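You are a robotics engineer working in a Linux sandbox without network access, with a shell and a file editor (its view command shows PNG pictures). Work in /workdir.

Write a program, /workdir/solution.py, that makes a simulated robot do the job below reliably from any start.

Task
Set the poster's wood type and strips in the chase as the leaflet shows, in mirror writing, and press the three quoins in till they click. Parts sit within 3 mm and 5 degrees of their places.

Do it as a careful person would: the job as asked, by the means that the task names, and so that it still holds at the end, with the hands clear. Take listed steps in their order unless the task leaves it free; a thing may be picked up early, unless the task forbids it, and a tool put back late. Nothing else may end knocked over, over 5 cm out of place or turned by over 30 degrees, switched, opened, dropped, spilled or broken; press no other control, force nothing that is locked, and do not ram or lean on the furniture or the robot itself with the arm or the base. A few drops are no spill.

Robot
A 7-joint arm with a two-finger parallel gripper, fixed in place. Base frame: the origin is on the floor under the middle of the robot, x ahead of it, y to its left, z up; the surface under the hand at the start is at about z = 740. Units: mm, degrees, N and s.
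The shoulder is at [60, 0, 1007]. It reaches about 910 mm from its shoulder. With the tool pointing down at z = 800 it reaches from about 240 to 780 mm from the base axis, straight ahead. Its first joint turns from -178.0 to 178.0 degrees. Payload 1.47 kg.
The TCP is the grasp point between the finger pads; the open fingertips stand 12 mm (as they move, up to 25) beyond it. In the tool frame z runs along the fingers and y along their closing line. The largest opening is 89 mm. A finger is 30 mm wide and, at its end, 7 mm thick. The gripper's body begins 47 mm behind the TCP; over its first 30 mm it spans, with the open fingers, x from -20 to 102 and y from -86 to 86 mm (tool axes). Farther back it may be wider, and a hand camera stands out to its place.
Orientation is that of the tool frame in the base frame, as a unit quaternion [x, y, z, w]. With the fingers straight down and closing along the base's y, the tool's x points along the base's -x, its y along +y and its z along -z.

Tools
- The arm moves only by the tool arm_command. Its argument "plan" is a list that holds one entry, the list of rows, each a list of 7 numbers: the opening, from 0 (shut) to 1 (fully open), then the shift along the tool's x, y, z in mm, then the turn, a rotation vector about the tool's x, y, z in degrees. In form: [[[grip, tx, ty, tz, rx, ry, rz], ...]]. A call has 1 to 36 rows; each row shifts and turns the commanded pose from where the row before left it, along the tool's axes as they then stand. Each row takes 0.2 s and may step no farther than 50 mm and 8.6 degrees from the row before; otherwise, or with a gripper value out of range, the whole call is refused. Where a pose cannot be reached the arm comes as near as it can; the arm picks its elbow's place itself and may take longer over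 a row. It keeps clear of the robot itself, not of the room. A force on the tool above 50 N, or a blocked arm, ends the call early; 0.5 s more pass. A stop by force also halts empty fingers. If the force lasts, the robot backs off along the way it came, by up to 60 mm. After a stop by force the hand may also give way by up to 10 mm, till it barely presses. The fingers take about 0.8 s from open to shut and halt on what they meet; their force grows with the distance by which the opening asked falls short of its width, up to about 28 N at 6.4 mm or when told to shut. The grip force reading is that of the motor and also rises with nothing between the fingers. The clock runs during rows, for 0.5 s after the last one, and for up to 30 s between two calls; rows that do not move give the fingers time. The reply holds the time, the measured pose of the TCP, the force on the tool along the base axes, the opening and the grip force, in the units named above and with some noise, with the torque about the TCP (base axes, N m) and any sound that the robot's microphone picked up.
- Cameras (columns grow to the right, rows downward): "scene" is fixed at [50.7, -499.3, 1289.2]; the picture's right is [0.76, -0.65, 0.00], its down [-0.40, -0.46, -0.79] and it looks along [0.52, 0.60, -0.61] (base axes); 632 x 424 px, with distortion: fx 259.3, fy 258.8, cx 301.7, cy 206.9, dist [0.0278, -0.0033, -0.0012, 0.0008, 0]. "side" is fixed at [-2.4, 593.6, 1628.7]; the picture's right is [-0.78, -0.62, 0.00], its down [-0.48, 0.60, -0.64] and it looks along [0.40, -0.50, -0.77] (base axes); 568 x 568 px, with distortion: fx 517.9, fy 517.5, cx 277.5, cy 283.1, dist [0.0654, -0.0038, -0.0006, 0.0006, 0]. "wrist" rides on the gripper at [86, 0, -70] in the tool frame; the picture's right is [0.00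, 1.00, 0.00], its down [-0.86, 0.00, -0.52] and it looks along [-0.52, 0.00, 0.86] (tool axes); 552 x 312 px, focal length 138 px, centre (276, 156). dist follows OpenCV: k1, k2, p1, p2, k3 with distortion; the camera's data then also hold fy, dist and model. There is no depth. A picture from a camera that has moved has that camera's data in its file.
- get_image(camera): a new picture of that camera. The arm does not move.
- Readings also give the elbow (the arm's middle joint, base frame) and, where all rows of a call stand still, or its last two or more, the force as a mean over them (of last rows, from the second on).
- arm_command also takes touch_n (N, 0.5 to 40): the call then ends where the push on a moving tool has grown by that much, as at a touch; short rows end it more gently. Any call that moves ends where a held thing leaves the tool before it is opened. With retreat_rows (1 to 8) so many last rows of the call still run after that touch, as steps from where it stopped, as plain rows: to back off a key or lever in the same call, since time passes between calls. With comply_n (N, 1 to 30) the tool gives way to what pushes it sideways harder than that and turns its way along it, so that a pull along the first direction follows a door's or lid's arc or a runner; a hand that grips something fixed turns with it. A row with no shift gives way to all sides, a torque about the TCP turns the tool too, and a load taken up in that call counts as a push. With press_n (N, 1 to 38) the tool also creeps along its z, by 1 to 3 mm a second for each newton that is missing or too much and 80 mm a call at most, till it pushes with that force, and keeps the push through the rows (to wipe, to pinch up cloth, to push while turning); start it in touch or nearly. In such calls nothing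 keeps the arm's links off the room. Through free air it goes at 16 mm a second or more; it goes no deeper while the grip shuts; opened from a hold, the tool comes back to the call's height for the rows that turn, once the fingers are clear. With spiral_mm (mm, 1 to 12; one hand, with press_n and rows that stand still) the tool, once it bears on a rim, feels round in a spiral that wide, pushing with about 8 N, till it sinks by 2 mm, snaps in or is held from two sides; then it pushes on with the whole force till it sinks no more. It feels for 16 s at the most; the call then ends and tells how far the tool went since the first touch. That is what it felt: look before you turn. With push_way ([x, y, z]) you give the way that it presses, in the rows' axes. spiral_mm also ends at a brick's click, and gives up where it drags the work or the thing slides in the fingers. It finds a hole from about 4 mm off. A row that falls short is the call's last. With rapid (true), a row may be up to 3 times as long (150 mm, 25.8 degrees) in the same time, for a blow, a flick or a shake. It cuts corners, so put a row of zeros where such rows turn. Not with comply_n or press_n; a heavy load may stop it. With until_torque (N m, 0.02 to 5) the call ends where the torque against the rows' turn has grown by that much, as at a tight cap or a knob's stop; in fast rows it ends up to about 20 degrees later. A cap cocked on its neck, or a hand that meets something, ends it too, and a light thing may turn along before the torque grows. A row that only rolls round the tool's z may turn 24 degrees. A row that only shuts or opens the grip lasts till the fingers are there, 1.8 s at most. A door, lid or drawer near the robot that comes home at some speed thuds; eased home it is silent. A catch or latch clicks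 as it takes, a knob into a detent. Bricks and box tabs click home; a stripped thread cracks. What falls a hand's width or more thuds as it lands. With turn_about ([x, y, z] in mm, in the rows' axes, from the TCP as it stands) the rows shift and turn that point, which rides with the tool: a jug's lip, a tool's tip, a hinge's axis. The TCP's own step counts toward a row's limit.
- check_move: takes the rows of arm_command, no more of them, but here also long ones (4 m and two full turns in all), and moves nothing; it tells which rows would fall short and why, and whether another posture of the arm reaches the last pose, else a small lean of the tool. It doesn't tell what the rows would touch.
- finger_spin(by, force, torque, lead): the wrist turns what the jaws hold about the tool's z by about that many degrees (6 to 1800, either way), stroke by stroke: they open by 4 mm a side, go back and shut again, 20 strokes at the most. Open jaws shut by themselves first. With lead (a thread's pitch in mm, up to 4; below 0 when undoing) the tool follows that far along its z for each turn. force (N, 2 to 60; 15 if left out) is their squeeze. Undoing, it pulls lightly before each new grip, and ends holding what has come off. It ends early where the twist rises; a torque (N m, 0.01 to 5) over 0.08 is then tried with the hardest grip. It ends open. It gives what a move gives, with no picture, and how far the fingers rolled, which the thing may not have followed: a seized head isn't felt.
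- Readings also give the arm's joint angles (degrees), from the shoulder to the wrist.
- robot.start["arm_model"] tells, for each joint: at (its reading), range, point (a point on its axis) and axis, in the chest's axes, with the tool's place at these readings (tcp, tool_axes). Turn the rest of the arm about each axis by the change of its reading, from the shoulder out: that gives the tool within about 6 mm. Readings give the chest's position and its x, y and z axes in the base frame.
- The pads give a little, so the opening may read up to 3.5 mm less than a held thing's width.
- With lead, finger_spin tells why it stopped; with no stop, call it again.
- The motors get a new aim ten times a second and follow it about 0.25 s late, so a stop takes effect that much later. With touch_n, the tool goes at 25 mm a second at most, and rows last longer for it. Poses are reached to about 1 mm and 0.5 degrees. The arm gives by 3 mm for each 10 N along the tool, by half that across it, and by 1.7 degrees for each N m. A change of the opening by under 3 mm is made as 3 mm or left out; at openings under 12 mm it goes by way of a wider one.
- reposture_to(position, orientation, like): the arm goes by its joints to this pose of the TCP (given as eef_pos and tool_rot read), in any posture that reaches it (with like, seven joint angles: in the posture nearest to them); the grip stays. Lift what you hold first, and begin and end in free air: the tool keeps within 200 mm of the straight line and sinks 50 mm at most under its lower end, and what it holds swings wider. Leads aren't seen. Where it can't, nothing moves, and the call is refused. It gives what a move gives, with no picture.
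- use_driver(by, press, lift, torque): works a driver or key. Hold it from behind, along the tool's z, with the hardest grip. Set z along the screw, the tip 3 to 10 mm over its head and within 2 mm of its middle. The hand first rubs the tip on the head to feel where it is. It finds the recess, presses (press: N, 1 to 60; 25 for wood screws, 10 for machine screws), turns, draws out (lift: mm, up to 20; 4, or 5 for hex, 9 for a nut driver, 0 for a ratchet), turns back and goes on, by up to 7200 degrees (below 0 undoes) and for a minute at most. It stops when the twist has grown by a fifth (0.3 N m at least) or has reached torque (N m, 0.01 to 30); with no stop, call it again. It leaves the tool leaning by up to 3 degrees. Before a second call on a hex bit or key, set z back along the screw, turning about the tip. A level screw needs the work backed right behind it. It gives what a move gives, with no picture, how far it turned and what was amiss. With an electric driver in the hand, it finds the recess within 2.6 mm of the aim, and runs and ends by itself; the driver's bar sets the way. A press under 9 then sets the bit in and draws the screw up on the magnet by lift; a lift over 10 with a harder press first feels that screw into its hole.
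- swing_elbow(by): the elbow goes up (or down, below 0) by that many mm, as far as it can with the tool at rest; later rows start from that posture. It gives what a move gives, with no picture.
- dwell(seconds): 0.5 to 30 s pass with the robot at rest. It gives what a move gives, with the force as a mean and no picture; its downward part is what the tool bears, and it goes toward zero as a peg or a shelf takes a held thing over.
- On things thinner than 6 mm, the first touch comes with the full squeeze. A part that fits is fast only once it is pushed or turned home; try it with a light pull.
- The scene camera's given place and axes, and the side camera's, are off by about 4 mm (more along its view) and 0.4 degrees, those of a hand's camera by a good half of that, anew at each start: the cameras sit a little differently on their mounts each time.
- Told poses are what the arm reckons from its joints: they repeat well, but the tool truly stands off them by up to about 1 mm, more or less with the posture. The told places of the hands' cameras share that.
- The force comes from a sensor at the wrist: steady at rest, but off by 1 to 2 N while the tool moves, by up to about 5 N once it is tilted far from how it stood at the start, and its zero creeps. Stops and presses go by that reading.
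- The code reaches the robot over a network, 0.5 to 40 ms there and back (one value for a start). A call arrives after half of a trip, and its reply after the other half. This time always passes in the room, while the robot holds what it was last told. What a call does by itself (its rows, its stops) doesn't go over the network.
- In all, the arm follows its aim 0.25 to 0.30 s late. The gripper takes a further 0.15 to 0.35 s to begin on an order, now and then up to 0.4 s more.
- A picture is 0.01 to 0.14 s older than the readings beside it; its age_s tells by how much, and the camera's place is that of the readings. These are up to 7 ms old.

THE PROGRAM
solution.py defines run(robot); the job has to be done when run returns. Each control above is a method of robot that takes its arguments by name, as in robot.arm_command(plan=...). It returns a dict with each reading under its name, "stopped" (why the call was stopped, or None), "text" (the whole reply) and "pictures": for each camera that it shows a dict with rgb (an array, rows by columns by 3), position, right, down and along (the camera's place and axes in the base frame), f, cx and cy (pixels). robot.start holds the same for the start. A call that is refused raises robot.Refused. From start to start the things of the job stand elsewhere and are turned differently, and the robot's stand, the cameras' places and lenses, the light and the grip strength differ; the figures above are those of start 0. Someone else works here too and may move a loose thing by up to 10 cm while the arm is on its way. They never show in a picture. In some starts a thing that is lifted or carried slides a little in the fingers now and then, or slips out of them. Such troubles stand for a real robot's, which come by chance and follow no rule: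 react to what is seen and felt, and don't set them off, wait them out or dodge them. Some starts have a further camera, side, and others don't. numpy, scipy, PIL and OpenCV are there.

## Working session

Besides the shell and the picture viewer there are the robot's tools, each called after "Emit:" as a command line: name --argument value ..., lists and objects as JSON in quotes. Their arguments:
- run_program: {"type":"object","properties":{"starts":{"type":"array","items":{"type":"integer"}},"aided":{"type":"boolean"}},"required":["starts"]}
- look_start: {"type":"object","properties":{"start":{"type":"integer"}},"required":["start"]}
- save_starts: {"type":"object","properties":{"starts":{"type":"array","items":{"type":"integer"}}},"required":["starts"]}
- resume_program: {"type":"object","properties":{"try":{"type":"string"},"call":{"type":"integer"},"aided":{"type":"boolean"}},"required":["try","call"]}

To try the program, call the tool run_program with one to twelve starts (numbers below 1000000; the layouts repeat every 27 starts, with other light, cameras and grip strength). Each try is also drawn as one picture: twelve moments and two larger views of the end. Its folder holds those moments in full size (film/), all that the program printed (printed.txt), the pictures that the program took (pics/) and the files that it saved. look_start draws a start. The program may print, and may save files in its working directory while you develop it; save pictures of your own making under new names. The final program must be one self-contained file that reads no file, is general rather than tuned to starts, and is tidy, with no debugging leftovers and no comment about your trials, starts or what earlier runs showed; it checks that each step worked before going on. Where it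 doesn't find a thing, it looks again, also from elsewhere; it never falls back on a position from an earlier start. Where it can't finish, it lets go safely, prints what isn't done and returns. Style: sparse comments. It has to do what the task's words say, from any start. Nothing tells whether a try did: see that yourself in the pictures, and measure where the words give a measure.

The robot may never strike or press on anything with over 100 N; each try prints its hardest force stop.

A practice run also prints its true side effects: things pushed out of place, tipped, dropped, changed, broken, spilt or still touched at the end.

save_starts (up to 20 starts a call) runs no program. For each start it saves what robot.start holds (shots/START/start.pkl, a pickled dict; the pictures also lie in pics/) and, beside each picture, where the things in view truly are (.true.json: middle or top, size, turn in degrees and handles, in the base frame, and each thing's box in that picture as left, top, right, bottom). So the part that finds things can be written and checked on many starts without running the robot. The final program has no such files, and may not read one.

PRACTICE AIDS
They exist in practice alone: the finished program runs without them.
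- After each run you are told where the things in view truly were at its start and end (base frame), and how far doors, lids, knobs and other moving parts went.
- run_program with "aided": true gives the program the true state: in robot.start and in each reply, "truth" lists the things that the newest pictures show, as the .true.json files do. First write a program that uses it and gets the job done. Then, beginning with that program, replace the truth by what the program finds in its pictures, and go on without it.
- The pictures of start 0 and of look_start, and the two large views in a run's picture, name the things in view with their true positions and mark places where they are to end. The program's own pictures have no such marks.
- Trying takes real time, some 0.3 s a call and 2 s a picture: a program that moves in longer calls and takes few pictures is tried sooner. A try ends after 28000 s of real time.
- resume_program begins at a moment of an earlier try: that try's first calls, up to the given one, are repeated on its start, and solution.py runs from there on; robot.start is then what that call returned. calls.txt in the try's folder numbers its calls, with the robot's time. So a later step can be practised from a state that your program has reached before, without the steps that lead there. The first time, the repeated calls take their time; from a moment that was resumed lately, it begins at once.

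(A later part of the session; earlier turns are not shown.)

```bash
cd /workdir && wc -l src/*.py && cat src/a_arm.py src/b_view.py
```

```text
   97 src/a_arm.py
  137 src/b_view.py
  154 src/c_parts.py
   77 src/d_chase.py
   66 src/e_plan.py
  384 src/f_job.py
   24 src/x1.py
   35 src/x2.py
   22 src/z_dev.py
  996 total
import cv2
import numpy as np
from scipy.ndimage import gaussian_filter, map_coordinates
from scipy.optimize import least_squares
from scipy.spatial import Delaunay
from scipy.spatial.transform import Rotation

SHOULDER = np.array([60.0, 0.0, 1007.0])
CAMERA = np.array([86.0, 0.0, -70.0])
OPEN = 88.8


def unit(angle):
    return np.array([np.cos(np.radians(angle)), np.sin(np.radians(angle))])


def wrap(angle, period=360):
    return (angle + period / 2) % period - period / 2


def bearing(vector):
    return np.degrees(np.arctan2(vector[1], vector[0]))


def azimuth(point):
    return bearing(np.asarray(point[:2]) - SHOULDER[:2])


def attitude(pose):
    """Tool rotation of a pose (x, y, z, heading of the camera side, pitch, roll)."""
    return Rotation.from_euler("ZYX", [pose[3], -pose[4], 180 + pose[5]], degrees=True)


def make_pose(point, heading, pitch=0.0, roll=0.0):
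    middle = azimuth(point)
    return np.array([*point, middle + wrap(heading - middle), pitch, roll], float)


def raised(pose, z):
    return np.array([pose[0], pose[1], z, *pose[3:]])


def finger_length(opening):
    """How far the fingertips stand beyond the TCP."""
    return np.interp(opening, [0, 8, 18, 27, 36, 44, 53, 71, 89],
                     [24.6, 25.3, 25.6, 25.4, 24.8, 24.0, 22.5, 18.9, 12.5])


class Arm:
    def __init__(self, robot):
        self.robot = robot
        self.reading = robot.start
        self.opening = self.width
        self.pose = self.measured()

    @property
    def width(self):
        return self.reading["gripper_width"]

    @property
    def force(self):
        return np.array(self.reading["wrist_force"])

    def measured(self):
        point = self.reading["eef_pos"]
        heading, pitch, roll = Rotation.from_quat(self.reading["tool_rot"]).as_euler("ZYX", degrees=True)
        near = azimuth(point) - self.reading["joint angles"][6]
        return np.array([*point, near + wrap(heading - near), -pitch, wrap(roll - 180)])

    def rows(self, poses):
        rows, last = [], self.pose
        for pose in poses:
            back = attitude(last).inv()
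            turn = (back * attitude(pose)).as_rotvec(degrees=True)
            rows.append([min(self.opening / OPEN, 1.0), *back.apply(pose[:3] - last[:3]), *turn])
            last = pose
        return np.array(rows).tolist()

    def move(self, *goals, step=45.0, **options):
        """Go through the goals in straight lines; False if something stopped the arm."""
        poses, last = [], self.pose
        for goal in goals:
            change = goal - last
            count = max(np.linalg.norm(change[:3]) / step, np.linalg.norm(change[3:]) / 7.5, 1)
            poses += [last + change * t for t in np.linspace(0, 1, int(np.ceil(count)) + 1)[1:]]
            last = goal
        for part in np.array_split(poses, -(-len(poses) // 36)):
            self.reading = self.robot.arm_command(plan=[self.rows(part)], **options)
            self.pose = part[-1]
            if self.reading["stopped"]:
                self.pose = self.measured()
                return False
        return True

    def set_opening(self, opening, rows=2):
        self.opening = opening
        self.move(*[self.pose] * rows)


class View:
    """A wrist picture. The mount is the camera's offset from its told place (mm, degrees)."""

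    def __init__(self, picture, opening, mount):
        self.rgb = picture["rgb"].astype(np.float32)
        self.told = np.array(picture["position"], float)
        self.told_axes = Rotation.from_matrix(np.transpose([picture[k] for k in ("right", "down", "along")]))
        self.focal = picture["f"]
        self.middle = np.array([picture["cx"], picture["cy"]]) - 0.5
        self.set_mount(mount)
        rows, columns = np.indices(self.rgb.shape[:2])
        aside, below = np.abs(columns - self.middle[0]), rows - self.middle[1]
        fingers = (below > 7) & (aside > 0.55 * opening - 6) & (aside < 0.72 * opening + 16 + 0.75 * below)
        self.clear = ~fingers & (below < 88) & (rows > 1) & (aside < self.middle[0] - 2)
        self.channels = {}

    def set_mount(self, mount):
        self.position = self.told + self.told_axes.apply(mount[:3])
        self.axes = (self.told_axes * Rotation.from_rotvec(mount[3:], degrees=True)).as_matrix()

    def project(self, points):
        local = (points - self.position) @ self.axes
        return self.focal * local[..., :2] / np.maximum(local[..., 2:], 1.0) + self.middle

    def sees(self, points):
        pixels = self.project(points)
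        return map_coordinates(self.clear, [pixels[..., 1], pixels[..., 0]], order=0)

    def channel(self, weights):
        if weights not in self.channels:
            self.channels[weights] = gaussian_filter(self.rgb @ np.float32(weights), 0.5)
        return self.channels[weights]

    def ortho(self, points):
        """The picture's colours at a grid of points, and where they are valid."""
        pixels = self.project(points).astype(np.float32)
        return cv2.remap(self.rgb, pixels, None, cv2.INTER_LINEAR), self.sees(points)

    def warp(self, weights, place, count, cell):
        """One channel on a level square grid of 2 * count + 1 cells around a place."""
        steps = np.array([[*unit(place[3]), 0], [*unit(place[3] + 90), 0]]) * cell
        plane = np.vstack([steps, place[:3] - self.position - count * steps.sum(0)]) @ self.axes
        lens = np.array([[self.focal, 0, self.middle[0]], [0, self.focal, self.middle[1]], [0, 0, 1]])
        return cv2.warpPerspective(self.channel(weights), lens @ plane.T, (2 * count + 1,) * 2,
                                   flags=cv2.INTER_LINEAR | cv2.WARP_INVERSE_MAP, borderMode=cv2.BORDER_REPLICATE)


def to_world(place, points):
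    """Points of a thing at place (x, y, z, yaw) in the base frame."""
    return Rotation.from_euler("z", place[3], degrees=True).apply(np.reshape(points, (-1, 3))).reshape(
        np.shape(points)) + place[:3]


def to_local(place, points):
    return to_world([0, 0, 0, -place[3]], np.asarray(points) - place[:3])


def grid(place, half_x, half_y, cell):
    xs, ys = (np.arange(-round(half / cell), round(half / cell) + 1) * cell for half in (half_x, half_y))
    return to_world(place, np.dstack([*np.meshgrid(xs, ys), np.zeros((len(ys), len(xs)))]))


def rectangle(length, width, x=0.0, y=0.0):
    return np.array([[-1, -1], [1, -1], [1, 1], [-1, 1]]) * [length / 2, width / 2] + [x, y]


class Outline:
    """Sample points along a counter-clockwise polygon whose inside is brighter in the given channel.

    Where the camera looks at its side wall, the edge seen lies `wall` lower (None: not used).
    """

    def __init__(self, polygon, z, weights, wall=0.0, spacing=2.0, margin=1.0):
        points, normals = [], []
        for a, b in zip(polygon, np.roll(polygon, -1, 0)):
            length = np.linalg.norm(b - a)
            along, inner = (b - a) / length, max(length - 2 * margin, 0)
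            count = int(inner / spacing) + 1
            for t in (np.arange(count) + 0.5) / count - 0.5:
                points.append([*((a + b) / 2 + along * t * inner), z])
                normals.append([along[1], -along[0], 0])
        self.points, self.normals = np.array(points), np.array(normals)
        self.weights, self.wall = weights, wall

    def search(self, view, place, reach):
        """Model points, the pixels where their edges show, the edges' normals, and how many were in sight."""
        points, normals = self.points.copy(), self.normals
        eye = to_local(place, view.position) - points
        facing = (eye * normals).sum(1) / eye[:, 2]
        points[facing > 0, 2] -= self.wall or 0
        world = to_world(place, points)
        keep = view.sees(world) & ((self.wall is not None) | (facing < 0.04))
        points, normals, world = points[keep], normals[keep], world[keep]
        pixels = view.project(world)
        along = view.project(to_world(place, points + 0.1 * np.cross([0, 0, 1], normals))) - pixels
        across = along[:, ::-1] * [-1, 1] / np.linalg.norm(along, axis=1)[:, None]
        offsets = np.arange(-reach - 0.5, reach + 0.51, 0.5)
        line = pixels[:, None] + offsets[:, None] * across[:, None]
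        image = view.channel(self.weights)
        inside, outside = (map_coordinates(image, np.moveaxis(line + s * across[:, None], 2, 0)[::-1],
                                           order=1, mode="nearest") for s in (-0.6, 0.6))
        drop = inside - outside
        best = 1 + drop[:, 1:-1].argmax(1)
        before, peak, after = (drop[np.arange(len(best)), best + k] for k in (-1, 0, 1))
        shift = offsets[best] + 0.25 * (before - after) / np.minimum(before - 2 * peak + after, -1e-6)
        good = (peak > 4) & (peak >= before) & (peak >= after)
        return points[good], (pixels + shift[:, None] * across)[good], across[good], len(points)


def fit(views, outlines, place, reaches, free=(0, 1, 3), mount=None):
    """Fit a thing's place, and the mount if given, to edges. Returns both and the share of edges that agree."""
    place, free = np.array(place, float), list(free)
    x = np.r_[place[free], [] if mount is None else mount]

    def apply(x):
        place[free] = x[:len(free)]
        for view in views if mount is not None else ():
            view.set_mount(x[len(free):])

    def misses(x):
        apply(x)
        gaps = [((view.project(to_world(place, points)) - pixels) * across).sum(1)
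                for view, points, pixels, across in found]
        return np.concatenate(gaps + [0.02 * (x - begin)])

    for reach in reaches:
        apply(x)
        found, expected, begin = [], 0, x
        for view in views:
            *edges, counts = zip(*(outline.search(view, place, reach) for outline in outlines))
            found.append((view, *map(np.concatenate, edges)))
            expected += sum(counts)
        x = least_squares(misses, x, loss="soft_l1", f_scale=0.3, max_nfev=12).x
    agreeing = np.sum(np.abs(misses(x)[:-len(x)]) < 0.7)
    return place, x[len(free):], agreeing / max(expected, 12)
```

```bash
cd /workdir && cat src/c_parts.py src/d_chase.py
```

```text
CELL = 1.5
STROKE = 6.2
INK, RED, GREEN, DARK = (0, -1, 0.6), (0.5, -1, 0.5), (-0.5, 1, -0.5), (-0.33, -0.33, -0.33)
YELLOW, PALE, BROWN, QUOIN = (0.2, 0.8, -1), (0, 1, 0), (0.5, -1, 0.2), (-1, 0.7, 0.3)


def oval(x, y, long, short, angle=0, begin=0, end=360):
    rim = unit(np.linspace(begin, end, 25)).T * [long, short]
    return rim @ np.array([unit(angle), unit(angle + 90)]) + [x, y]


def bar(x0, y0, x1, y1):
    ends, side = np.array([[x0, y0], [x1, y1]]), unit(bearing([x1 - x0, y1 - y0]) + 90) * STROKE / 2
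    return np.vstack([ends + side, ends[::-1] - side])


def bow(x, y, radius, begin, end):
    radii = np.broadcast_to(radius, 2)
    return np.vstack([oval(x, y, *(radii + STROKE / 2), 0, begin, end), oval(x, y, *(radii - STROKE / 2), 0, end, begin)])


def doubled(*pieces):
    return [*pieces, *(-piece for piece in pieces)]


# The faces as they lie in the chase: mirrored, with +y towards the head.
FACES = {
    "O": doubled(bow(0, 5.5, 11.4, 0, 180), bar(11.4, -5.6, 11.4, 5.6)),
    "P": [bar(9.4, -20, 9.4, 20), bar(-0.4, 16.9, 9, 16.9), bar(-0.4, -1.3, 9, -1.3), bow(-0.3, 7.8, 9.1, 90, 270)],
    "E": [bar(7.9, -20, 7.9, 20), bar(-11, 16.9, 8, 16.9), bar(-8, 0, 8, 0), bar(-11, -16.9, 8, -16.9)],
    "N": doubled(bar(10.9, -20, 10.9, 20), np.array([[6.9, 20], [14, 20], [3.55, 0], [-3.55, 0]])),
    "S": doubled(bow(0, 8.5, (9.4, 8.4), -77, 150), bar(-0.1, 0, 2.4, 0.4)),
    "T": [bar(-12, 16.9, 12, 16.9), bar(0, -20, 0, 17)],
    "U": [bar(-10.4, -6.6, -10.4, 20), bar(10.4, -6.6, 10.4, 20), bow(0, -6.5, 10.4, 180, 360)],
    "D": [bar(10.4, -20, 10.4, 20), bar(0, 16.9, 10, 16.9), bar(0, -16.9, 10, -16.9), bar(-10.4, -6.5, -10.4, 6.5),
          bow(0.1, 6.4, 10.5, 90, 180), bow(0.1, -6.4, 10.5, 180, 270)],
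    "I": [bar(0, -20, 0, 20)],
    "hare": [oval(-2.8, -9.1, 13, 9.4), oval(-17.1, -11, 3, 3), oval(11, 1, 6, 4.8, -20), oval(6.4, -5, 3.4, 13),
             oval(2.2, 11.2, 8, 2.3, 115), oval(8.2, 11.6, 7.3, 2.1, 88), oval(6.2, -17.3, 8, 1.8)],
}


def paint(polygons, half_x, half_y, cell):
    """Share of each cell of a grid that the polygons cover."""
    nx, ny = round(half_x / cell), round(half_y / cell)
    canvas = np.zeros((4 * (2 * ny + 1), 4 * (2 * nx + 1)), np.uint8)
    for polygon in polygons:
        corners = (polygon / cell + [nx, ny]) * 4 + 1.5
        cv2.fillPoly(canvas, [np.int32(np.round(corners * 16))], 255, shift=4)
    return cv2.resize(canvas, (2 * nx + 1, 2 * ny + 1), interpolation=cv2.INTER_AREA) / np.float32(255)


def contours(polygons):
    found, _ = cv2.findContours(np.uint8(paint(polygons, 25, 25, 0.1) > 0.5), cv2.RETR_LIST, cv2.CHAIN_APPROX_NONE)
    return [cv2.approxPolyDP(c, 1.5, True)[::-1, 0] * 0.1 - 25 for c in found if len(c) > 60]


class Kind:
    """A sort of part. Its frame lies in the middle of its foot; it is gripped across y."""

    def __init__(self, name, size, top, weights, tint, leeway, face=None, period=180):
        self.name, self.size, self.top, self.weights, self.period = name, np.array(size, float), top, weights, period
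        self.tint, self.leeway = tint, leeway
        self.is_type = name in FACES
        self.face = FACES[name] if self.is_type else [rectangle(*(face or size[:2]))]
        if self.is_type:
            self.outlines = [Outline(c, top, weights, 1.5, 1.5, 0.7) for c in contours(self.face)]
        else:
            self.outlines = [Outline(self.face[0], top, weights, 1.0 if face else None, 2.0, 1.5)]
        half = self.size[:2] / 2 + (-0.5 if self.is_type else 5)
        self.template = gaussian_filter(paint(self.face, *half, CELL), 0.6)
        spots = grid([0, 0, top, 0], *half, CELL)
        self.inside, self.outside = (spots[where][::max(where.sum() // 30, 1)] for where in
                                     (self.template > 0.93 * self.template.max(), self.template < 0.1))
        self.turn_step = min(9, 360 / size[0])

    def doubt(self, view, places):
        """For each place: how far the colours there (green and blue over red) are from the part's."""
        colours = []
        for spots in (self.inside, self.outside):
            flat = (spots[:, 0] + 1j * spots[:, 1]) * np.exp(1j * np.radians(places[:, 3:]))
            rgb, seen = view.ortho(np.dstack([flat.real, flat.imag, flat.real * 0 + self.top]) + places[:, None, :3])
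            colours.append(np.median(rgb, 1) + 1)
        inner, outer = colours
        doubt = 1.0 * ((seen.mean(1) < 0.9) | ((inner - outer) @ self.weights < (18 if self.is_type else 6)))
        if self.is_type and self.name != "hare":
            doubt += np.maximum((inner[:, 0] - inner[:, 2]) / np.maximum(outer[:, 0] - outer[:, 2], 1) - 0.45, 0)
            inner = outer
        return doubt + 2 * np.maximum(np.abs(inner[:, 1:] / inner[:, :1] - self.tint) - self.leeway, 0).sum(1)


def letter(name, width, period=360):
    return Kind(name, (width, 42, 21), 23, INK, (0.76, 0.4), (0.08, 0.12), period=period)


KINDS = {kind.name: kind for kind in [
    letter("N", 31, 180), letter("E", 25), letter("P", 28), letter("O", 32, 180), letter("I", 14, 180),
    letter("D", 30), letter("U", 30), letter("T", 27), letter("S", 28, 180),
    Kind("hare", (46, 42, 21), 23, INK, (0.28, 0.22), (0.12, 0.14), period=360),
    Kind("long strip", (162, 17, 16), 16, YELLOW, (0.7, 0.17), (0.06, 0.06)),
    Kind("dark strip", (137, 17, 16), 16, BROWN, (0.55, 0.27), (0.05, 0.09)),
    Kind("reglet", (162, 8, 16), 16, PALE, (0.89, 0.48), (0.08, 0.12)),
    Kind("rule", (162, 11, 21), 23, RED, (0.33, 0.17), (0.14, 0.12), face=(162, 4.5)),
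    Kind("short quoin", (44, 19.5, 21), 21, QUOIN, (1.85, 1.3), (0.55, 0.3)),
    Kind("long quoin", (58, 19.5, 21), 21, QUOIN, (1.85, 1.3), (0.55, 0.3)),
]}


class Part:
    def __init__(self, kind, place, score=0.0):
        self.kind, self.place, self.score = kind, np.array(place, float), score

    def gap_to(self, points):
        """Level distance from the part's body to points; negative inside."""
        beyond = np.abs(to_local(self.place, points)[..., :2]) - self.kind.size[:2] / 2
        return np.linalg.norm(np.maximum(beyond, 0), axis=-1) + np.minimum(beyond.max(-1), 0)

    def body(self, cell=3.0):
        return grid(self.place, *np.maximum(self.kind.size[:2] / 2 - 2, 0), cell).reshape(-1, 3)

    def overlaps(self, other):
        if np.linalg.norm(self.place[:2] - other.place[:2]) > 170:
            return False
        return max(np.mean(self.gap_to(other.body()) < 0), np.mean(other.gap_to(self.body()) < 0)) > 0.35


def distinct(parts):
    """The best of each group of sightings that claim the same spot."""
    kept = []
    for part in sorted(parts, key=lambda p: (0.25 if p.kind.name == "I" else 0) - p.score):
        if not any(part.overlaps(other) for other in kept):
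            kept.append(part)
    return kept


def scan(view, kind, centre, radius, floor):
    """Sightings of a kind of part within a radius of a point."""
    count = int((radius + kind.size[0] / 2 + 25) / CELL)
    hits = []
    for yaw in np.arange(0, kind.period, kind.turn_step):
        image = view.warp(kind.weights, np.array([*centre, floor + kind.top, yaw]), count, CELL)
        score = cv2.matchTemplate(image, kind.template, cv2.TM_CCOEFF_NORMED)
        rows, columns = np.nonzero((score > 0.5) & (score == cv2.dilate(score, np.ones((9, 9)))))
        local = (np.c_[columns, rows] - np.array(score.shape[::-1]) // 2) * CELL
        points = to_world([*centre, floor, yaw], np.c_[local, rows * 0])
        hits.append(np.c_[points, rows * 0 + yaw, score[rows, columns]][np.linalg.norm(local, axis=1) < radius])
    hits = np.vstack(hits)
    hits = hits[np.argsort(-hits[:, 4])[:4000]]
    if len(hits):
        hits[:, 4] -= kind.doubt(view, hits[:, :4])
    hits = hits[hits[:, 4] > (0.7 if kind.is_type else 0.55)]
    return distinct([Part(kind, hit[:4], hit[4]) for hit in hits[np.argsort(-hits[:, 4])[:40]]])


# The chase's own frame: x to the right, y towards the head, z from the top of its walls.
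CHASE_SIZE, CHASE_HEIGHT, CHASE_DEPTH = (245.0, 185.0), 21.0, 16.0
LEFT, HEAD = -108.8, 78.9
MARKS = [rectangle(4.2, 58.5, 115.9, 10.2), rectangle(44.2, 4.2, -55.9, -86.2), rectangle(44.2, 4.2, 36.4, -86.2)]
CHASE_EDGES = [Outline(mark, 0, GREEN) for mark in MARKS] + [Outline(rectangle(*CHASE_SIZE), 0, DARK, None, 5, 8)]


def turned(polygons, angle):
    return [polygon @ np.array([unit(angle), unit(angle + 90)]) for polygon in polygons]


def spot_chase(view, table):
    """Best match of a dark frame with its green marks: score and place."""
    cell = 3.0
    points = grid([*view.position[:2], table + CHASE_HEIGHT, 0], 480, 480, cell)
    colours, valid = view.ortho(points)
    light = np.log(colours + 12)
    dark, green = light @ np.float32(DARK), np.clip(light @ np.float32(GREEN), 0, 0.3)
    green -= cv2.blur(green, (7, 7))
    best = (0.0, None)
    for yaw in range(0, 360, 4):
        inner, outer, around = (paint(turned([rectangle(245 + more, 185 + more)], yaw), 168, 168, cell)
                                for more in (-27, 0, 24))
        frame, marks = outer - inner, paint(turned(MARKS, yaw), 168, 168, cell)
        contrast = cv2.filter2D(dark, -1, frame / frame.sum() - (around - outer) / (around - outer).sum())
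        score = np.maximum(contrast, 0) * cv2.filter2D(green * valid, -1, marks / marks.sum())
        at = np.unravel_index(score.argmax(), score.shape)
        if score[at] > best[0]:
            best = (score[at], np.array([*points[at], yaw]))
    return best


LEAFLET_WIDTH, LEAFLET_HEIGHT, LEAFLET_LEAN = 416.0, 262.0, 0.58


def spot_leaflet(view, chase):
    """The middle of the leaflet's lower edge, with x pointing behind it: score and place."""
    cell, best = 3.0, (0.0, None)
    edge = np.r_[[-1.0] * 16, [1.0] * round(LEAFLET_WIDTH / cell), [-1.0] * 16][:, None] * cell / LEAFLET_WIDTH
    for yaw in azimuth(chase) + np.arange(-45, 45, 1.0):
        points = grid([*(chase[:2] + 220 * unit(yaw)), chase[2] - CHASE_HEIGHT, yaw], 135, 420, cell)
        colours, valid = view.ortho(points)
        white = np.log(colours.min(2) + 12)
        rise = np.clip(white[:, 2:] - white[:, :-2], 0, 0.8) * valid[:, 2:] * valid[:, :-2]
        score = cv2.filter2D(rise, -1, edge, borderType=cv2.BORDER_CONSTANT)
        at = np.unravel_index(score.argmax(), score.shape)
        if score[at] > best[0]:
            best = (score[at], np.array([*points[:, 1:-1][at], yaw]))
    return best


class Slot:
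    """Where a part belongs, packed towards the head and the left. Its neighbours stand `beside` above the walls."""

    def __init__(self, name, x, y, yaw=0.0, beside=7.0):
        self.kind, self.beside = KINDS[name], beside
        self.place = np.array([x, y, -CHASE_DEPTH, yaw])
        self.is_quoin = "quoin" in name


def forme():
    """The slots in the order of the leaflet."""
    left, middle = LEFT + 17, LEFT + 17 + 81
    slots = [Slot("dark strip", LEFT + 8.5, HEAD - 68.5, 90, beside=0), Slot("long strip", middle, HEAD - 8.5, beside=0)]
    y = HEAD - 17
    for line in (["hare", *"NEPO"], ["reglet"], "OIDUTS", ["rule"], ["long strip"]):
        x, depth = left, KINDS[line[0]].size[1]
        for name in line:
            length = KINDS[name].size[0]
            slots.append(Slot(name, x + length / 2, y - depth / 2))
            x += length
        y -= depth
    slots.append(Slot("dark strip", left + 162 + 8.5, HEAD - 68.5, 90))
    return slots + [Slot("short quoin", -55.9, -68.9, beside=0), Slot("short quoin", 36.4, -68.9, beside=0),
                    Slot("long quoin", 98.6, 10.2, 90, beside=0)]
```

```bash
cd /workdir && cat src/e_plan.py src/f_job.py src/z_dev.py build.sh lib.py
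```

```text
HAND = np.array([[x, side * y, z] for side in (-1, 1) for x, y, z in [
    (15, 52, 12), (-15, 52, 12), (20, 86, -47), (-20, 86, -47), (102, 50, -47), (110, 50, -90), (60, 55, -47),
    (40, 55, -150), (-55, 40, -150), (60, 45, -240), (-60, 45, -240), (60, 45, -320), (-60, 45, -320)]])
LEANS = sorted(((pitch, roll) for pitch in range(-15, 41, 5) for roll in range(-28, 29, 4)),
               key=lambda lean: abs(lean[0]) + 3 * abs(lean[1]))
TRAVEL = 80.0


def in_reach(pose):
    if abs(pose[3] - azimuth(pose)) > 167:
        return False
    fingers = attitude(pose).apply([0, 0, 1])
    wrist = pose[:3] - 269 * fingers - SHOULDER
    along = wrist @ fingers
    across = np.linalg.norm(wrist - along * fingers)
    return np.hypot(across - 76, along) < 641 and across > 200


def leaflet_gap(leaflet, points):
    x, y, z = np.moveaxis(to_local(leaflet, points), -1, 0)
    front = (z * LEAFLET_LEAN - x) / np.hypot(1, LEAFLET_LEAN)
    return np.max([front, np.abs(y) - LEAFLET_WIDTH / 2, z - LEAFLET_HEIGHT, x - 200], 0).min()


def tool_points(pose, points):
    return pose[:3] + attitude(pose).apply(points)


def camera_pose(point, heading, pitch):
    """The pose that brings the wrist camera to a point."""
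    return make_pose(point - attitude([0, 0, 0, heading, pitch, 0]).apply(CAMERA), heading, pitch)


def compose(frame, place):
    return np.array([*to_world(frame, place[:3]), frame[3] + place[3]])


class Grip:
    """How the fingers stand on a part: turn from its x, shift along the pads, lean, and spare opening."""

    def __init__(self, kind, turn, shift=0.0, lean=(0, 0), spare=10.0, deeper=0.0):
        self.kind, self.turn, self.shift, self.lean, self.spare = kind, turn, shift, lean, spare
        self.width = kind.size[0 if turn % 180 else 1]
        self.upright = lean == (0, 0) and turn % 180 == 0
        self.depth = deeper + (4.8 if self.upright else 6.5)

    def pose(self, place):
        heading = place[3] + self.turn
        pose = make_pose([*(place[:2] + self.shift * unit(heading)), place[2] + self.kind.size[2] - self.depth],
                         heading, *self.lean)
        pose[:3] -= attitude(pose).apply([0, 0, finger_length(self.width)])
        lowest = tool_points(pose, self.fingertips())[:, 2].min()
        pose[2] += max(place[2] + 1.5 - lowest, 0)
        return pose

    def fingertips(self):
        inner = (self.width + self.spare) / 2
        return np.array([[x, side * y, finger_length(2 * inner)] for x in np.linspace(-15, 15, 7)
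                         for y in (inner, inner + 7) for side in (-1, 1)])

    def has_room(self, place, others):
        tips = tool_points(self.pose(place), self.fingertips())
        return all(other.gap_to(tips).min() > 1.5 for other in others
                   if other.place[2] + other.kind.top > tips[:, 2].min() - 1.5)


class Trouble(Exception):
    pass


class Job:
    def __init__(self, robot):
        self.robot, self.arm = robot, Arm(robot)
        self.mount = np.zeros(6)
        self.table = 740.0
        self.chase = self.leaflet = None
        self.slots = forme()
        self.done = 0
        self.loose, self.views = [], []

    # Moving and looking

    def look(self):
        return View(self.robot.get_image(camera="wrist")["pictures"]["wrist"], self.arm.width, self.mount)

    def is_free(self, pose, load=None):
        points = HAND if load is None else np.vstack([HAND, load])
        return in_reach(pose) and (self.leaflet is None or leaflet_gap(self.leaflet, tool_points(pose, points)) > 8)

    def travel(self, goal, load=None):
        """Go to a pose above the parts, round the leaflet. The load is given by its corners in the tool frame."""
        start = self.arm.pose
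        start, end = (raised(pose, max(pose[2], self.table + TRAVEL)) for pose in (start, goal))
        away = np.r_[-unit(0 if self.leaflet is None else self.leaflet[3]), 0, 0, 0, 0]
        routes = [[start, start + first * away, end + last * away, end] for first, last in sorted(
            ((a, b) for a in range(0, 301, 50) for b in range(0, 301, 50)), key=sum)]

        def blocked(route):
            return sum(not self.is_free(a + (b - a) * t, load) for a, b in zip(route, route[1:])
                       for t in np.linspace(0, 1, 14 if (a != b).any() else 1))

        route = next((route for route in routes if not blocked(route)), None) or min(routes, key=blocked)
        stops = [self.arm.pose, *route, goal]
        if not self.arm.move(*(b for a, b in zip(stops, stops[1:]) if (a != b).any()), goal):
            raise Trouble("the arm was stopped on its way: " + self.arm.reading["stopped"])

    def look_from(self, pose):
        self.arm.opening = OPEN
        self.travel(pose)
        if self.arm.width < OPEN - 3:
            self.arm.set_opening(OPEN)
        return self.look()

    def over_chase(self, x, y, z, heading):
        return make_pose(to_world(self.chase, [x, y, z]), self.chase[3] + heading)

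    # Finding the chase, the leaflet and the parts

    def find_chase(self):
        high = []
        for angles, radius in (((5, 45), 360), ((25, -30, 80), 420)):
            for angle in angles:
                high.append(self.look_from(camera_pose([*(SHOULDER[:2] + radius * unit(angle)), self.table + 390],
                                                       angle, 26)))
            sightings = sorted((spot_chase(view, self.table) for view in high), key=lambda s: -s[0])
            for score, place in sightings[:2]:
                if place is None:
                    continue
                self.leaflet = max((spot_leaflet(view, place) for view in high), key=lambda s: s[0])[1]
                angle = azimuth(place)
                view = self.look_from(camera_pose([*(place[:2] - 50 * unit(angle)), self.table + 270], angle, 22))
                place = spot_chase(view, self.table)[1]
                if place is not None:
                    self.chase, _, share = fit([view], CHASE_EDGES, place, (7, 5, 3, 2), free=(0, 1, 2, 3))
                    if share > 0.4:
                        self.chase[2] = self.table + CHASE_HEIGHT
                        return high, view
        raise Trouble("the chase was not found")

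    def feel_floor(self):
        self.arm.opening = 0
        heights = []
        for x in (-25, 25):
            above = make_pose(to_world(self.chase, [x, 10, finger_length(0) - CHASE_DEPTH + 6]), azimuth(self.chase))
            self.travel(above) if not heights else self.arm.move(raised(self.arm.pose, above[2]), above)
            if self.arm.move(raised(above, above[2] - 12), step=0.5, touch_n=2.5):
                raise Trouble("the chase's floor was not felt")
            heights.append(self.arm.pose[2] - finger_length(0))
        self.chase[2] = np.mean(heights) + CHASE_DEPTH
        self.table = self.chase[2] - CHASE_HEIGHT

    def calibrate(self):
        """Find the chase and the leaflet, and how the camera really sits on the hand."""
        high, overview = self.find_chase()
        self.feel_floor()
        views = [overview]
        for turn, side, height in ((0, 55, 85), (-130, 0, 110), (0, -55, 120), (130, 0, 90)):
            point = self.chase[:2] + side * unit(self.leaflet[3] + 90)
            pose = make_pose([*point, self.chase[2] + height], azimuth(point) + turn)
            if self.is_free(pose):
                views.append(self.look_from(pose))
        self.chase, self.mount, _ = fit(views[:1], CHASE_EDGES, self.chase, (4, 3), mount=self.mount)
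        self.chase, self.mount, share = fit(views, CHASE_EDGES, self.chase, (7, 5, 4, 3, 2, 2), mount=self.mount)
        if share < 0.4:
            raise Trouble("the chase's edges were not clear enough to go by")
        for view in high:
            view.set_mount(self.mount)
        self.leaflet = max((spot_leaflet(view, self.chase) for view in high), key=lambda s: s[0])[1]
        log("chase", self.chase, self.mount, share, "leaflet", self.leaflet)

    def find_chase_again(self, view):
        place, _, share = fit([view], CHASE_EDGES, self.chase, (4, 3, 2))
        if share < 0.45:
            place = spot_chase(view, self.table)[1]
            if place is not None:
                place, _, share = fit([view], CHASE_EDGES, place, (8, 5, 3, 2))
        if share < 0.45:
            raise Trouble("the chase is no longer in sight")
        self.chase = place

    def set_parts(self):
        return [Part(slot.kind, compose(self.chase, slot.place), 2.0) for slot in self.slots[:self.done]]

    def sightings(self, view, centre, radius):
        names = {slot.kind.name for slot in self.slots[self.done:]}
        found = [part for name in names for part in scan(view, KINDS[name], centre, radius, self.table + 4)]
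        return [part for part in found if leaflet_gap(self.leaflet, part.place[:3] + [0, 0, part.kind.top]) > 0]

    def keep_best(self, parts):
        wanted = [slot.kind for slot in self.slots[self.done:]]
        self.loose = []
        for part in distinct(self.set_parts() + parts):
            if part.score < 2 and sum(other.kind is part.kind for other in self.loose) < wanted.count(part.kind):
                self.loose.append(part)

    def survey(self, thorough=False):
        """Look over the table for the parts that are still wanted."""
        spots = [(330, 0), (300, 42), (510, 36), (700, 28), (700, -28), (510, -34), (300, -42)]
        if thorough:
            spots = [(260, 15), (400, 22), (420, 62), (620, 48), (620, 22), (480, 0), (620, -22), (620, -48),
                     (420, -60), (400, -22), (260, -15)]
        self.views, found = [], []
        for radius, turn in spots:
            angle = azimuth(self.chase) + turn
            poses = (camera_pose([*(SHOULDER[:2] + (radius - back) * unit(angle)), self.table + 255], angle, 24)
                     for back in (0, 40, 80, 120))
            pose = next(filter(self.is_free, poses), None)
            if pose is not None:
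                view = self.look_from(pose)
                self.views.append(view)
                found += self.sightings(view, view.position[:2] + 60 * unit(angle), 240)
        self.keep_best(found)
        log("survey", *(f"{p.kind.name}:{p.score:.2f}" for p in self.loose))

    def snap_to_floor(self, views, part):
        place, _, share = fit(views, part.kind.outlines, part.place, (4, 3, 2), free=(0, 1, 2, 3))
        floors = [self.table, self.table + 4]
        if np.all(np.abs(to_local(self.chase, place[:3])[:2]) < (-LEFT, HEAD)):
            floors = [self.chase[2] - CHASE_DEPTH]
        floor = min(floors, key=lambda z: abs(z - place[2]))
        log("  z", round(place[2] - floor, 1), round(share, 2))
        if abs(floor - place[2]) < 3:
            place, _, share = fit(views, part.kind.outlines, [*place[:2], floor, place[3]], (3, 2))
        return place, share

    def inspect(self, part, grip):
        """Measure a part from two close views. False if it is not there."""
        pose = grip.pose(part.place)
        back = 22 if part.kind.size[0] > 100 else 62
        poses = [pose + [*(-aside * unit(pose[3])), up, 0, 0, 0]
                 for aside, up in ((0, 58), (back, 36), (back / 2, 36), (-25, 90), (0, 95))]
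        views = [self.look_from(pose) for pose in list(filter(self.is_free, poses))[:2]]
        near = [seen for view in views for seen in scan(view, part.kind, part.place[:2], 16, part.place[2])]
        if not near:
            return False
        seen = max(near, key=lambda p: p.score)
        place, share = self.snap_to_floor(views, seen)
        place[3] = part.place[3] + wrap(place[3] - part.place[3], part.kind.period)
        log("  seen", place, round(seen.score, 2), round(share, 2), place - part.place)
        part.place = place
        return share > 0.4 and seen.score > 0.68

    # Planning grips

    def grips(self, part, turns, lean=(0, 0), deeper=0.0):
        """Grips that leave the part's neighbours alone, the most comfortable first."""
        others = [other for other in self.loose + self.set_parts()
                  if other is not part and np.linalg.norm(other.place[:2] - part.place[:2]) < 200]
        for shift in np.array([0, 0.2, -0.2]) * part.kind.size[0]:
            for spare in (10, 6, 4):
                for turn in sorted(turns, key=lambda t: abs(wrap(part.place[3] + t - azimuth(part.place)))):
                    grip = Grip(part.kind, turn, shift, lean, spare, deeper)
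                    if self.is_free(grip.pose(part.place)) and grip.has_room(part.place, others):
                        yield grip

    def direct_grip(self, part, slot, deeper=0.0):
        """A grip with which the part can go straight to its slot, and the slot's yaw for it."""
        options = []
        for grip in self.grips(part, (0, 180), deeper=deeper):
            for flip in range(0, 360, part.kind.period):
                pose = grip.pose(compose(self.chase, slot.place + [0, 0, 0, flip]))
                if self.is_free(pose):
                    options.append((abs(pose[3] - azimuth(pose)), len(options), grip, flip))
            if options:
                return min(options)[2:]
        return None, 0

    def any_grip(self, part, deeper=0.0):
        turns = (0, 180) if part.kind.size[0] > 60 else (0, 90, 180, 270)
        for lean in LEANS:
            if any(in_reach(Grip(part.kind, turn, shift * part.kind.size[0], lean).pose(part.place))
                   for turn in turns for shift in (-0.2, 0.2)):
                for grip in self.grips(part, turns, lean, deeper):
                    return grip
        return None

    def resting_place(self, part, grip, slot):
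        """A flat, empty spot among the parts from which the part can go straight to its slot."""
        cell = 3.0
        points = grid([*self.chase[:2], self.table + 4, 0], 480, 480, cell)
        rough = []
        for view in self.views:
            colours, valid = view.ortho(points)
            light = cv2.blur(np.log(colours + 20), (2, 2))
            rough.append(np.where(valid, cv2.morphologyEx(light, cv2.MORPH_GRADIENT, np.ones((3, 3))).max(2), 9))
        spots = points[::4, ::4].reshape(-1, 3)
        allowed = (self.area.find_simplex(spots[:, :2]) >= 0) & (np.linalg.norm(spots[:, :2] - SHOULDER[:2], axis=1) < 690)
        options = []
        for yaw in range(0, 180, 15):
            size = part.kind.size[:2] + 30
            footprint = np.uint8(paint(turned([rectangle(*size)], yaw), size.max() * 0.7, size.max() * 0.7, cell) > 0.5)
            score = np.min([cv2.dilate(np.float32(r), footprint) for r in rough], 0)[::4, ::4].ravel()
            options += [(s, *spot, yaw) for s, spot in zip(score[allowed], spots[allowed]) if s < 0.4]
        others = [other for other in self.loose + self.set_parts() if other is not part]
        for score, *place in sorted(options):
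            for flip in (0, 180):
                there = Part(part.kind, np.add(place, [0, 0, 0, flip]))
                if (self.is_free(grip.pose(there.place)) and all(o.gap_to(there.body()).min() > 18 for o in others)
                        and self.direct_grip(there, slot)[0]):
                    log("  rest", there.place, round(score, 2))
                    return there.place
        return None

    # Handling

    def pick(self, part, grip):
        """Take hold of a part and lift it. Returns its corners in the tool frame, or None."""
        arm, pose = self.arm, grip.pose(part.place)
        arm.opening = grip.width + grip.spare
        above = raised(pose, pose[2] + 16)
        self.travel(above)
        if not arm.move(pose, step=4, touch_n=4):
            log("  touched", arm.pose - pose)
            if arm.pose[2] > pose[2] + 2:
                arm.move(above)
                return None
        arm.set_opening(0, 1)
        held = arm.measured()
        log("  grip", grip.turn, grip.shift, grip.lean, grip.spare, "w", arm.width, held - pose)
        grip.shift += (held[:2] - pose[:2]) @ unit(pose[3])
        if not self.holds(grip):
            arm.set_opening(min(arm.width, grip.width) + grip.spare + 4)
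            arm.move(above)
            return None
        corners = to_world(part.place, np.c_[rectangle(*part.kind.size[:2]), np.zeros(4)])
        arm.move(raised(arm.pose, pose[2] + 36), step=12)
        return attitude(pose).inv().apply(corners - pose[:3])

    def holds(self, grip):
        return -4 < self.arm.width - grip.width < (2.5 if grip.lean[1] == 0 else 7)

    def let_go(self, grip, spare=7.0):
        self.arm.set_opening(grip.width + spare, 1)
        self.arm.move(raised(self.arm.pose, self.arm.pose[2] + 22), step=12)

    def relocate(self, part, grip, slot):
        place = self.resting_place(part, grip, slot)
        if place is None:
            raise Trouble(f"there is no free spot to take a new hold of the {part.kind.name}")
        load = self.pick(part, grip)
        if load is None:
            return
        pose = grip.pose(place)
        pose[5] /= 2
        self.travel(raised(pose, pose[2] + 12), load)
        if self.holds(grip):
            self.arm.move(raised(pose, pose[2] - 14), step=1.2, touch_n=2.5)
            log("  down", self.arm.pose - pose)
            part.place = place
        self.let_go(grip, 10)

    def in_hand(self, grip):
        view, pose = self.look(), self.arm.measured()
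        top = tool_points(pose, [-grip.shift, 0, finger_length(grip.width) - grip.depth])
        expected = np.array([*top[:2], top[2] - grip.kind.size[2], pose[3] - grip.turn])
        place, _, share = fit([view], grip.kind.outlines, expected, (4, 3, 2), free=(0, 1, 2, 3))
        log("  hand", to_local(expected, place[:3]), round(place[3] - expected[3], 1), round(share, 2), self.arm.width)

    def insert(self, part, grip, slot, flip):
        load = self.pick(part, grip)
        if load is None:
            return False
        arm = self.arm

        def pose_at(x, y, z=0.0):
            pose = grip.pose(compose(self.chase, slot.place + [x, y, 0, flip]))
            return raised(pose, self.chase[2] + slot.beside + 1 + finger_length(grip.width) + z)

        clear = (0, 0) if slot.is_quoin else (3, -3)
        self.travel(pose_at(*clear, 24), load)
        if not self.holds(grip):
            log("  lost", arm.width)
            return False
        self.in_hand(grip)
        if not arm.move(pose_at(*clear), step=4, touch_n=4):
            log("  bumped", arm.pose - pose_at(*clear))
        if not slot.is_quoin:
            arm.move(pose_at(-0.5, 1.0), step=1.5)
            log("  slid", to_local([0, 0, 0, self.chase[3]], arm.force), to_local([0, 0, 0, self.chase[3]], arm.measured()[:3] - pose_at(0, 0)[:3]))
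            arm.move(pose_at(0, 0.2))
        self.let_go(grip)
        return True

    def view_chase(self):
        for turn in sorted((0, 180, 90, 270), key=lambda t: abs(self.over_chase(0, 0, 0, t)[3] - self.arm.pose[3])):
            pose = self.over_chase(0, 0, 90, turn)
            if self.is_free(pose):
                view = self.look_from(pose)
                self.find_chase_again(view)
                return view
        raise Trouble("the chase cannot be looked at")

    def offset_of(self, view, slot):
        expected = compose(self.chase, slot.place)
        place, _, share = fit([view], slot.kind.outlines, expected, (3, 2, 2))
        return np.r_[to_local(self.chase, place[:3])[:2] - slot.place[:2], place[3] - expected[3]], share

    def press(self, slot):
        arm = self.arm
        top = compose(self.chase, slot.place + [0, 0, slot.kind.top + finger_length(0), 0])
        pose = min((make_pose(top[:3], top[3] + turn) for turn in (0, 180)),
                   key=lambda p: (not self.is_free(p), abs(p[3] - arm.pose[3])))
        arm.opening = 0
        self.travel(raised(pose, pose[2] + 10))
        arm.move(raised(pose, pose[2] - 3), step=1.5, touch_n=3)
        log("  press", arm.pose[2] - pose[2])
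        clicked = False
        while not clicked and abs(arm.force[2]) < 41 and arm.pose[2] > pose[2] - 20:
            arm.move(arm.pose - [0, 0, 2.5, 0, 0, 0], step=1)
            clicked = bool(arm.reading.get("heard"))
        log("  click", clicked, arm.force, arm.reading.get("heard"))
        arm.move(raised(pose, pose[2] + 15), step=8)
        return clicked

    def set_part(self, slot):
        for attempt in range(6):
            choices = [part for part in self.loose if part.kind is slot.kind]
            if not choices:
                self.survey(thorough=attempt % 2 == 1)
                continue
            part = min(choices, key=lambda p: (self.direct_grip(p, slot)[0] is None, -p.score))
            grip = self.direct_grip(part, slot)[0] or self.any_grip(part)
            log(slot.kind.name, part.place)
            if grip is None or not self.inspect(part, grip):
                self.loose.remove(part)
                continue
            grip, flip = self.direct_grip(part, slot)
            if grip is None:
                self.relocate(part, self.any_grip(part), slot)
            elif self.insert(part, grip, slot, flip):
                self.loose.remove(part)
                view = self.view_chase()
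                log("  set", *self.offset_of(view, slot), self.chase)
                return
        raise Trouble(f"the {slot.kind.name} could not be set")

    def work(self):
        self.calibrate()
        self.survey()
        self.area = Delaunay([part.place[:2] for part in self.loose] + list(grid(self.chase, 120, 90, 30)[..., :2].reshape(-1, 2)))
        for slot in self.slots:
            self.set_part(slot)
            self.done += 1
        for slot in self.slots[-3:]:
            self.press(slot)
        view = self.view_chase()
        for slot in self.slots:
            log("end", slot.kind.name, *self.offset_of(view, slot))


import pickle, traceback, time
np.set_printoptions(precision=1, suppress=True, linewidth=200, sign=' ')
LOG, PICS = [], []
def log(*a):
    LOG.append(f"[{len(PICS)}] " + " ".join(f"{x:.2f}" if isinstance(x, float) else str(x) for x in a))
_look = Job.look
def look(self):
    v = _look(self)
    PICS.append(dict(rgb=v.rgb.astype(np.uint8), position=v.told, f=v.focal, cx=v.middle[0] + .5, cy=v.middle[1] + .5, w=self.arm.width,
                     pose=self.arm.measured(), mount=self.mount.copy(), chase=self.chase, **dict(zip(("right", "down", "along"), v.told_axes.as_matrix().T))))
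    return v
Job.look = look
def run(robot):
    job = Job(robot)
    try:
        job.work()
    except Exception as e:
        LOG.append(traceback.format_exc()); print(repr(e))
    print("done", job.done, "cpu", round(time.process_time()))
    open("log.txt", "w").write("\n".join(LOG) + "\n"); pickle.dump(PICS, open("p.pkl", "wb"))
cat src/[a-h]_*.py src/z_dev.py > solution.py
import pickle,glob,sys,time
from PIL import Image
for _f in sorted(glob.glob('/workdir/src/[a-h]_*.py')): exec(compile(open(_f).read(),_f,'exec'))
np.set_printoptions(precision=2,suppress=True,linewidth=200)
def save(ims,name='v/a.png',cols=1):
    ims=[np.clip(i,0,255).astype(np.uint8) for i in ims]; ims=[np.dstack([i]*3) if i.ndim==2 else i for i in ims]
    h=max(i.shape[0] for i in ims); w=max(i.shape[1] for i in ims); W=np.zeros((h*(-(-len(ims)//cols)),w*cols,3),np.uint8)
    for k,i in enumerate(ims): W[h*(k//cols):h*(k//cols)+i.shape[0],w*(k%cols):w*(k%cols)+i.shape[1]]=i
    Image.fromarray(W).save(name)
def tname(t):
    n=t['name']
    if 'hare' in n: return 'hare'
    if 'letter' in n: return n.split()[2].upper()
    if 'furniture' in n: return n.split()[0]+' strip'
    return 'chase' if 'chase' in n else n
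```

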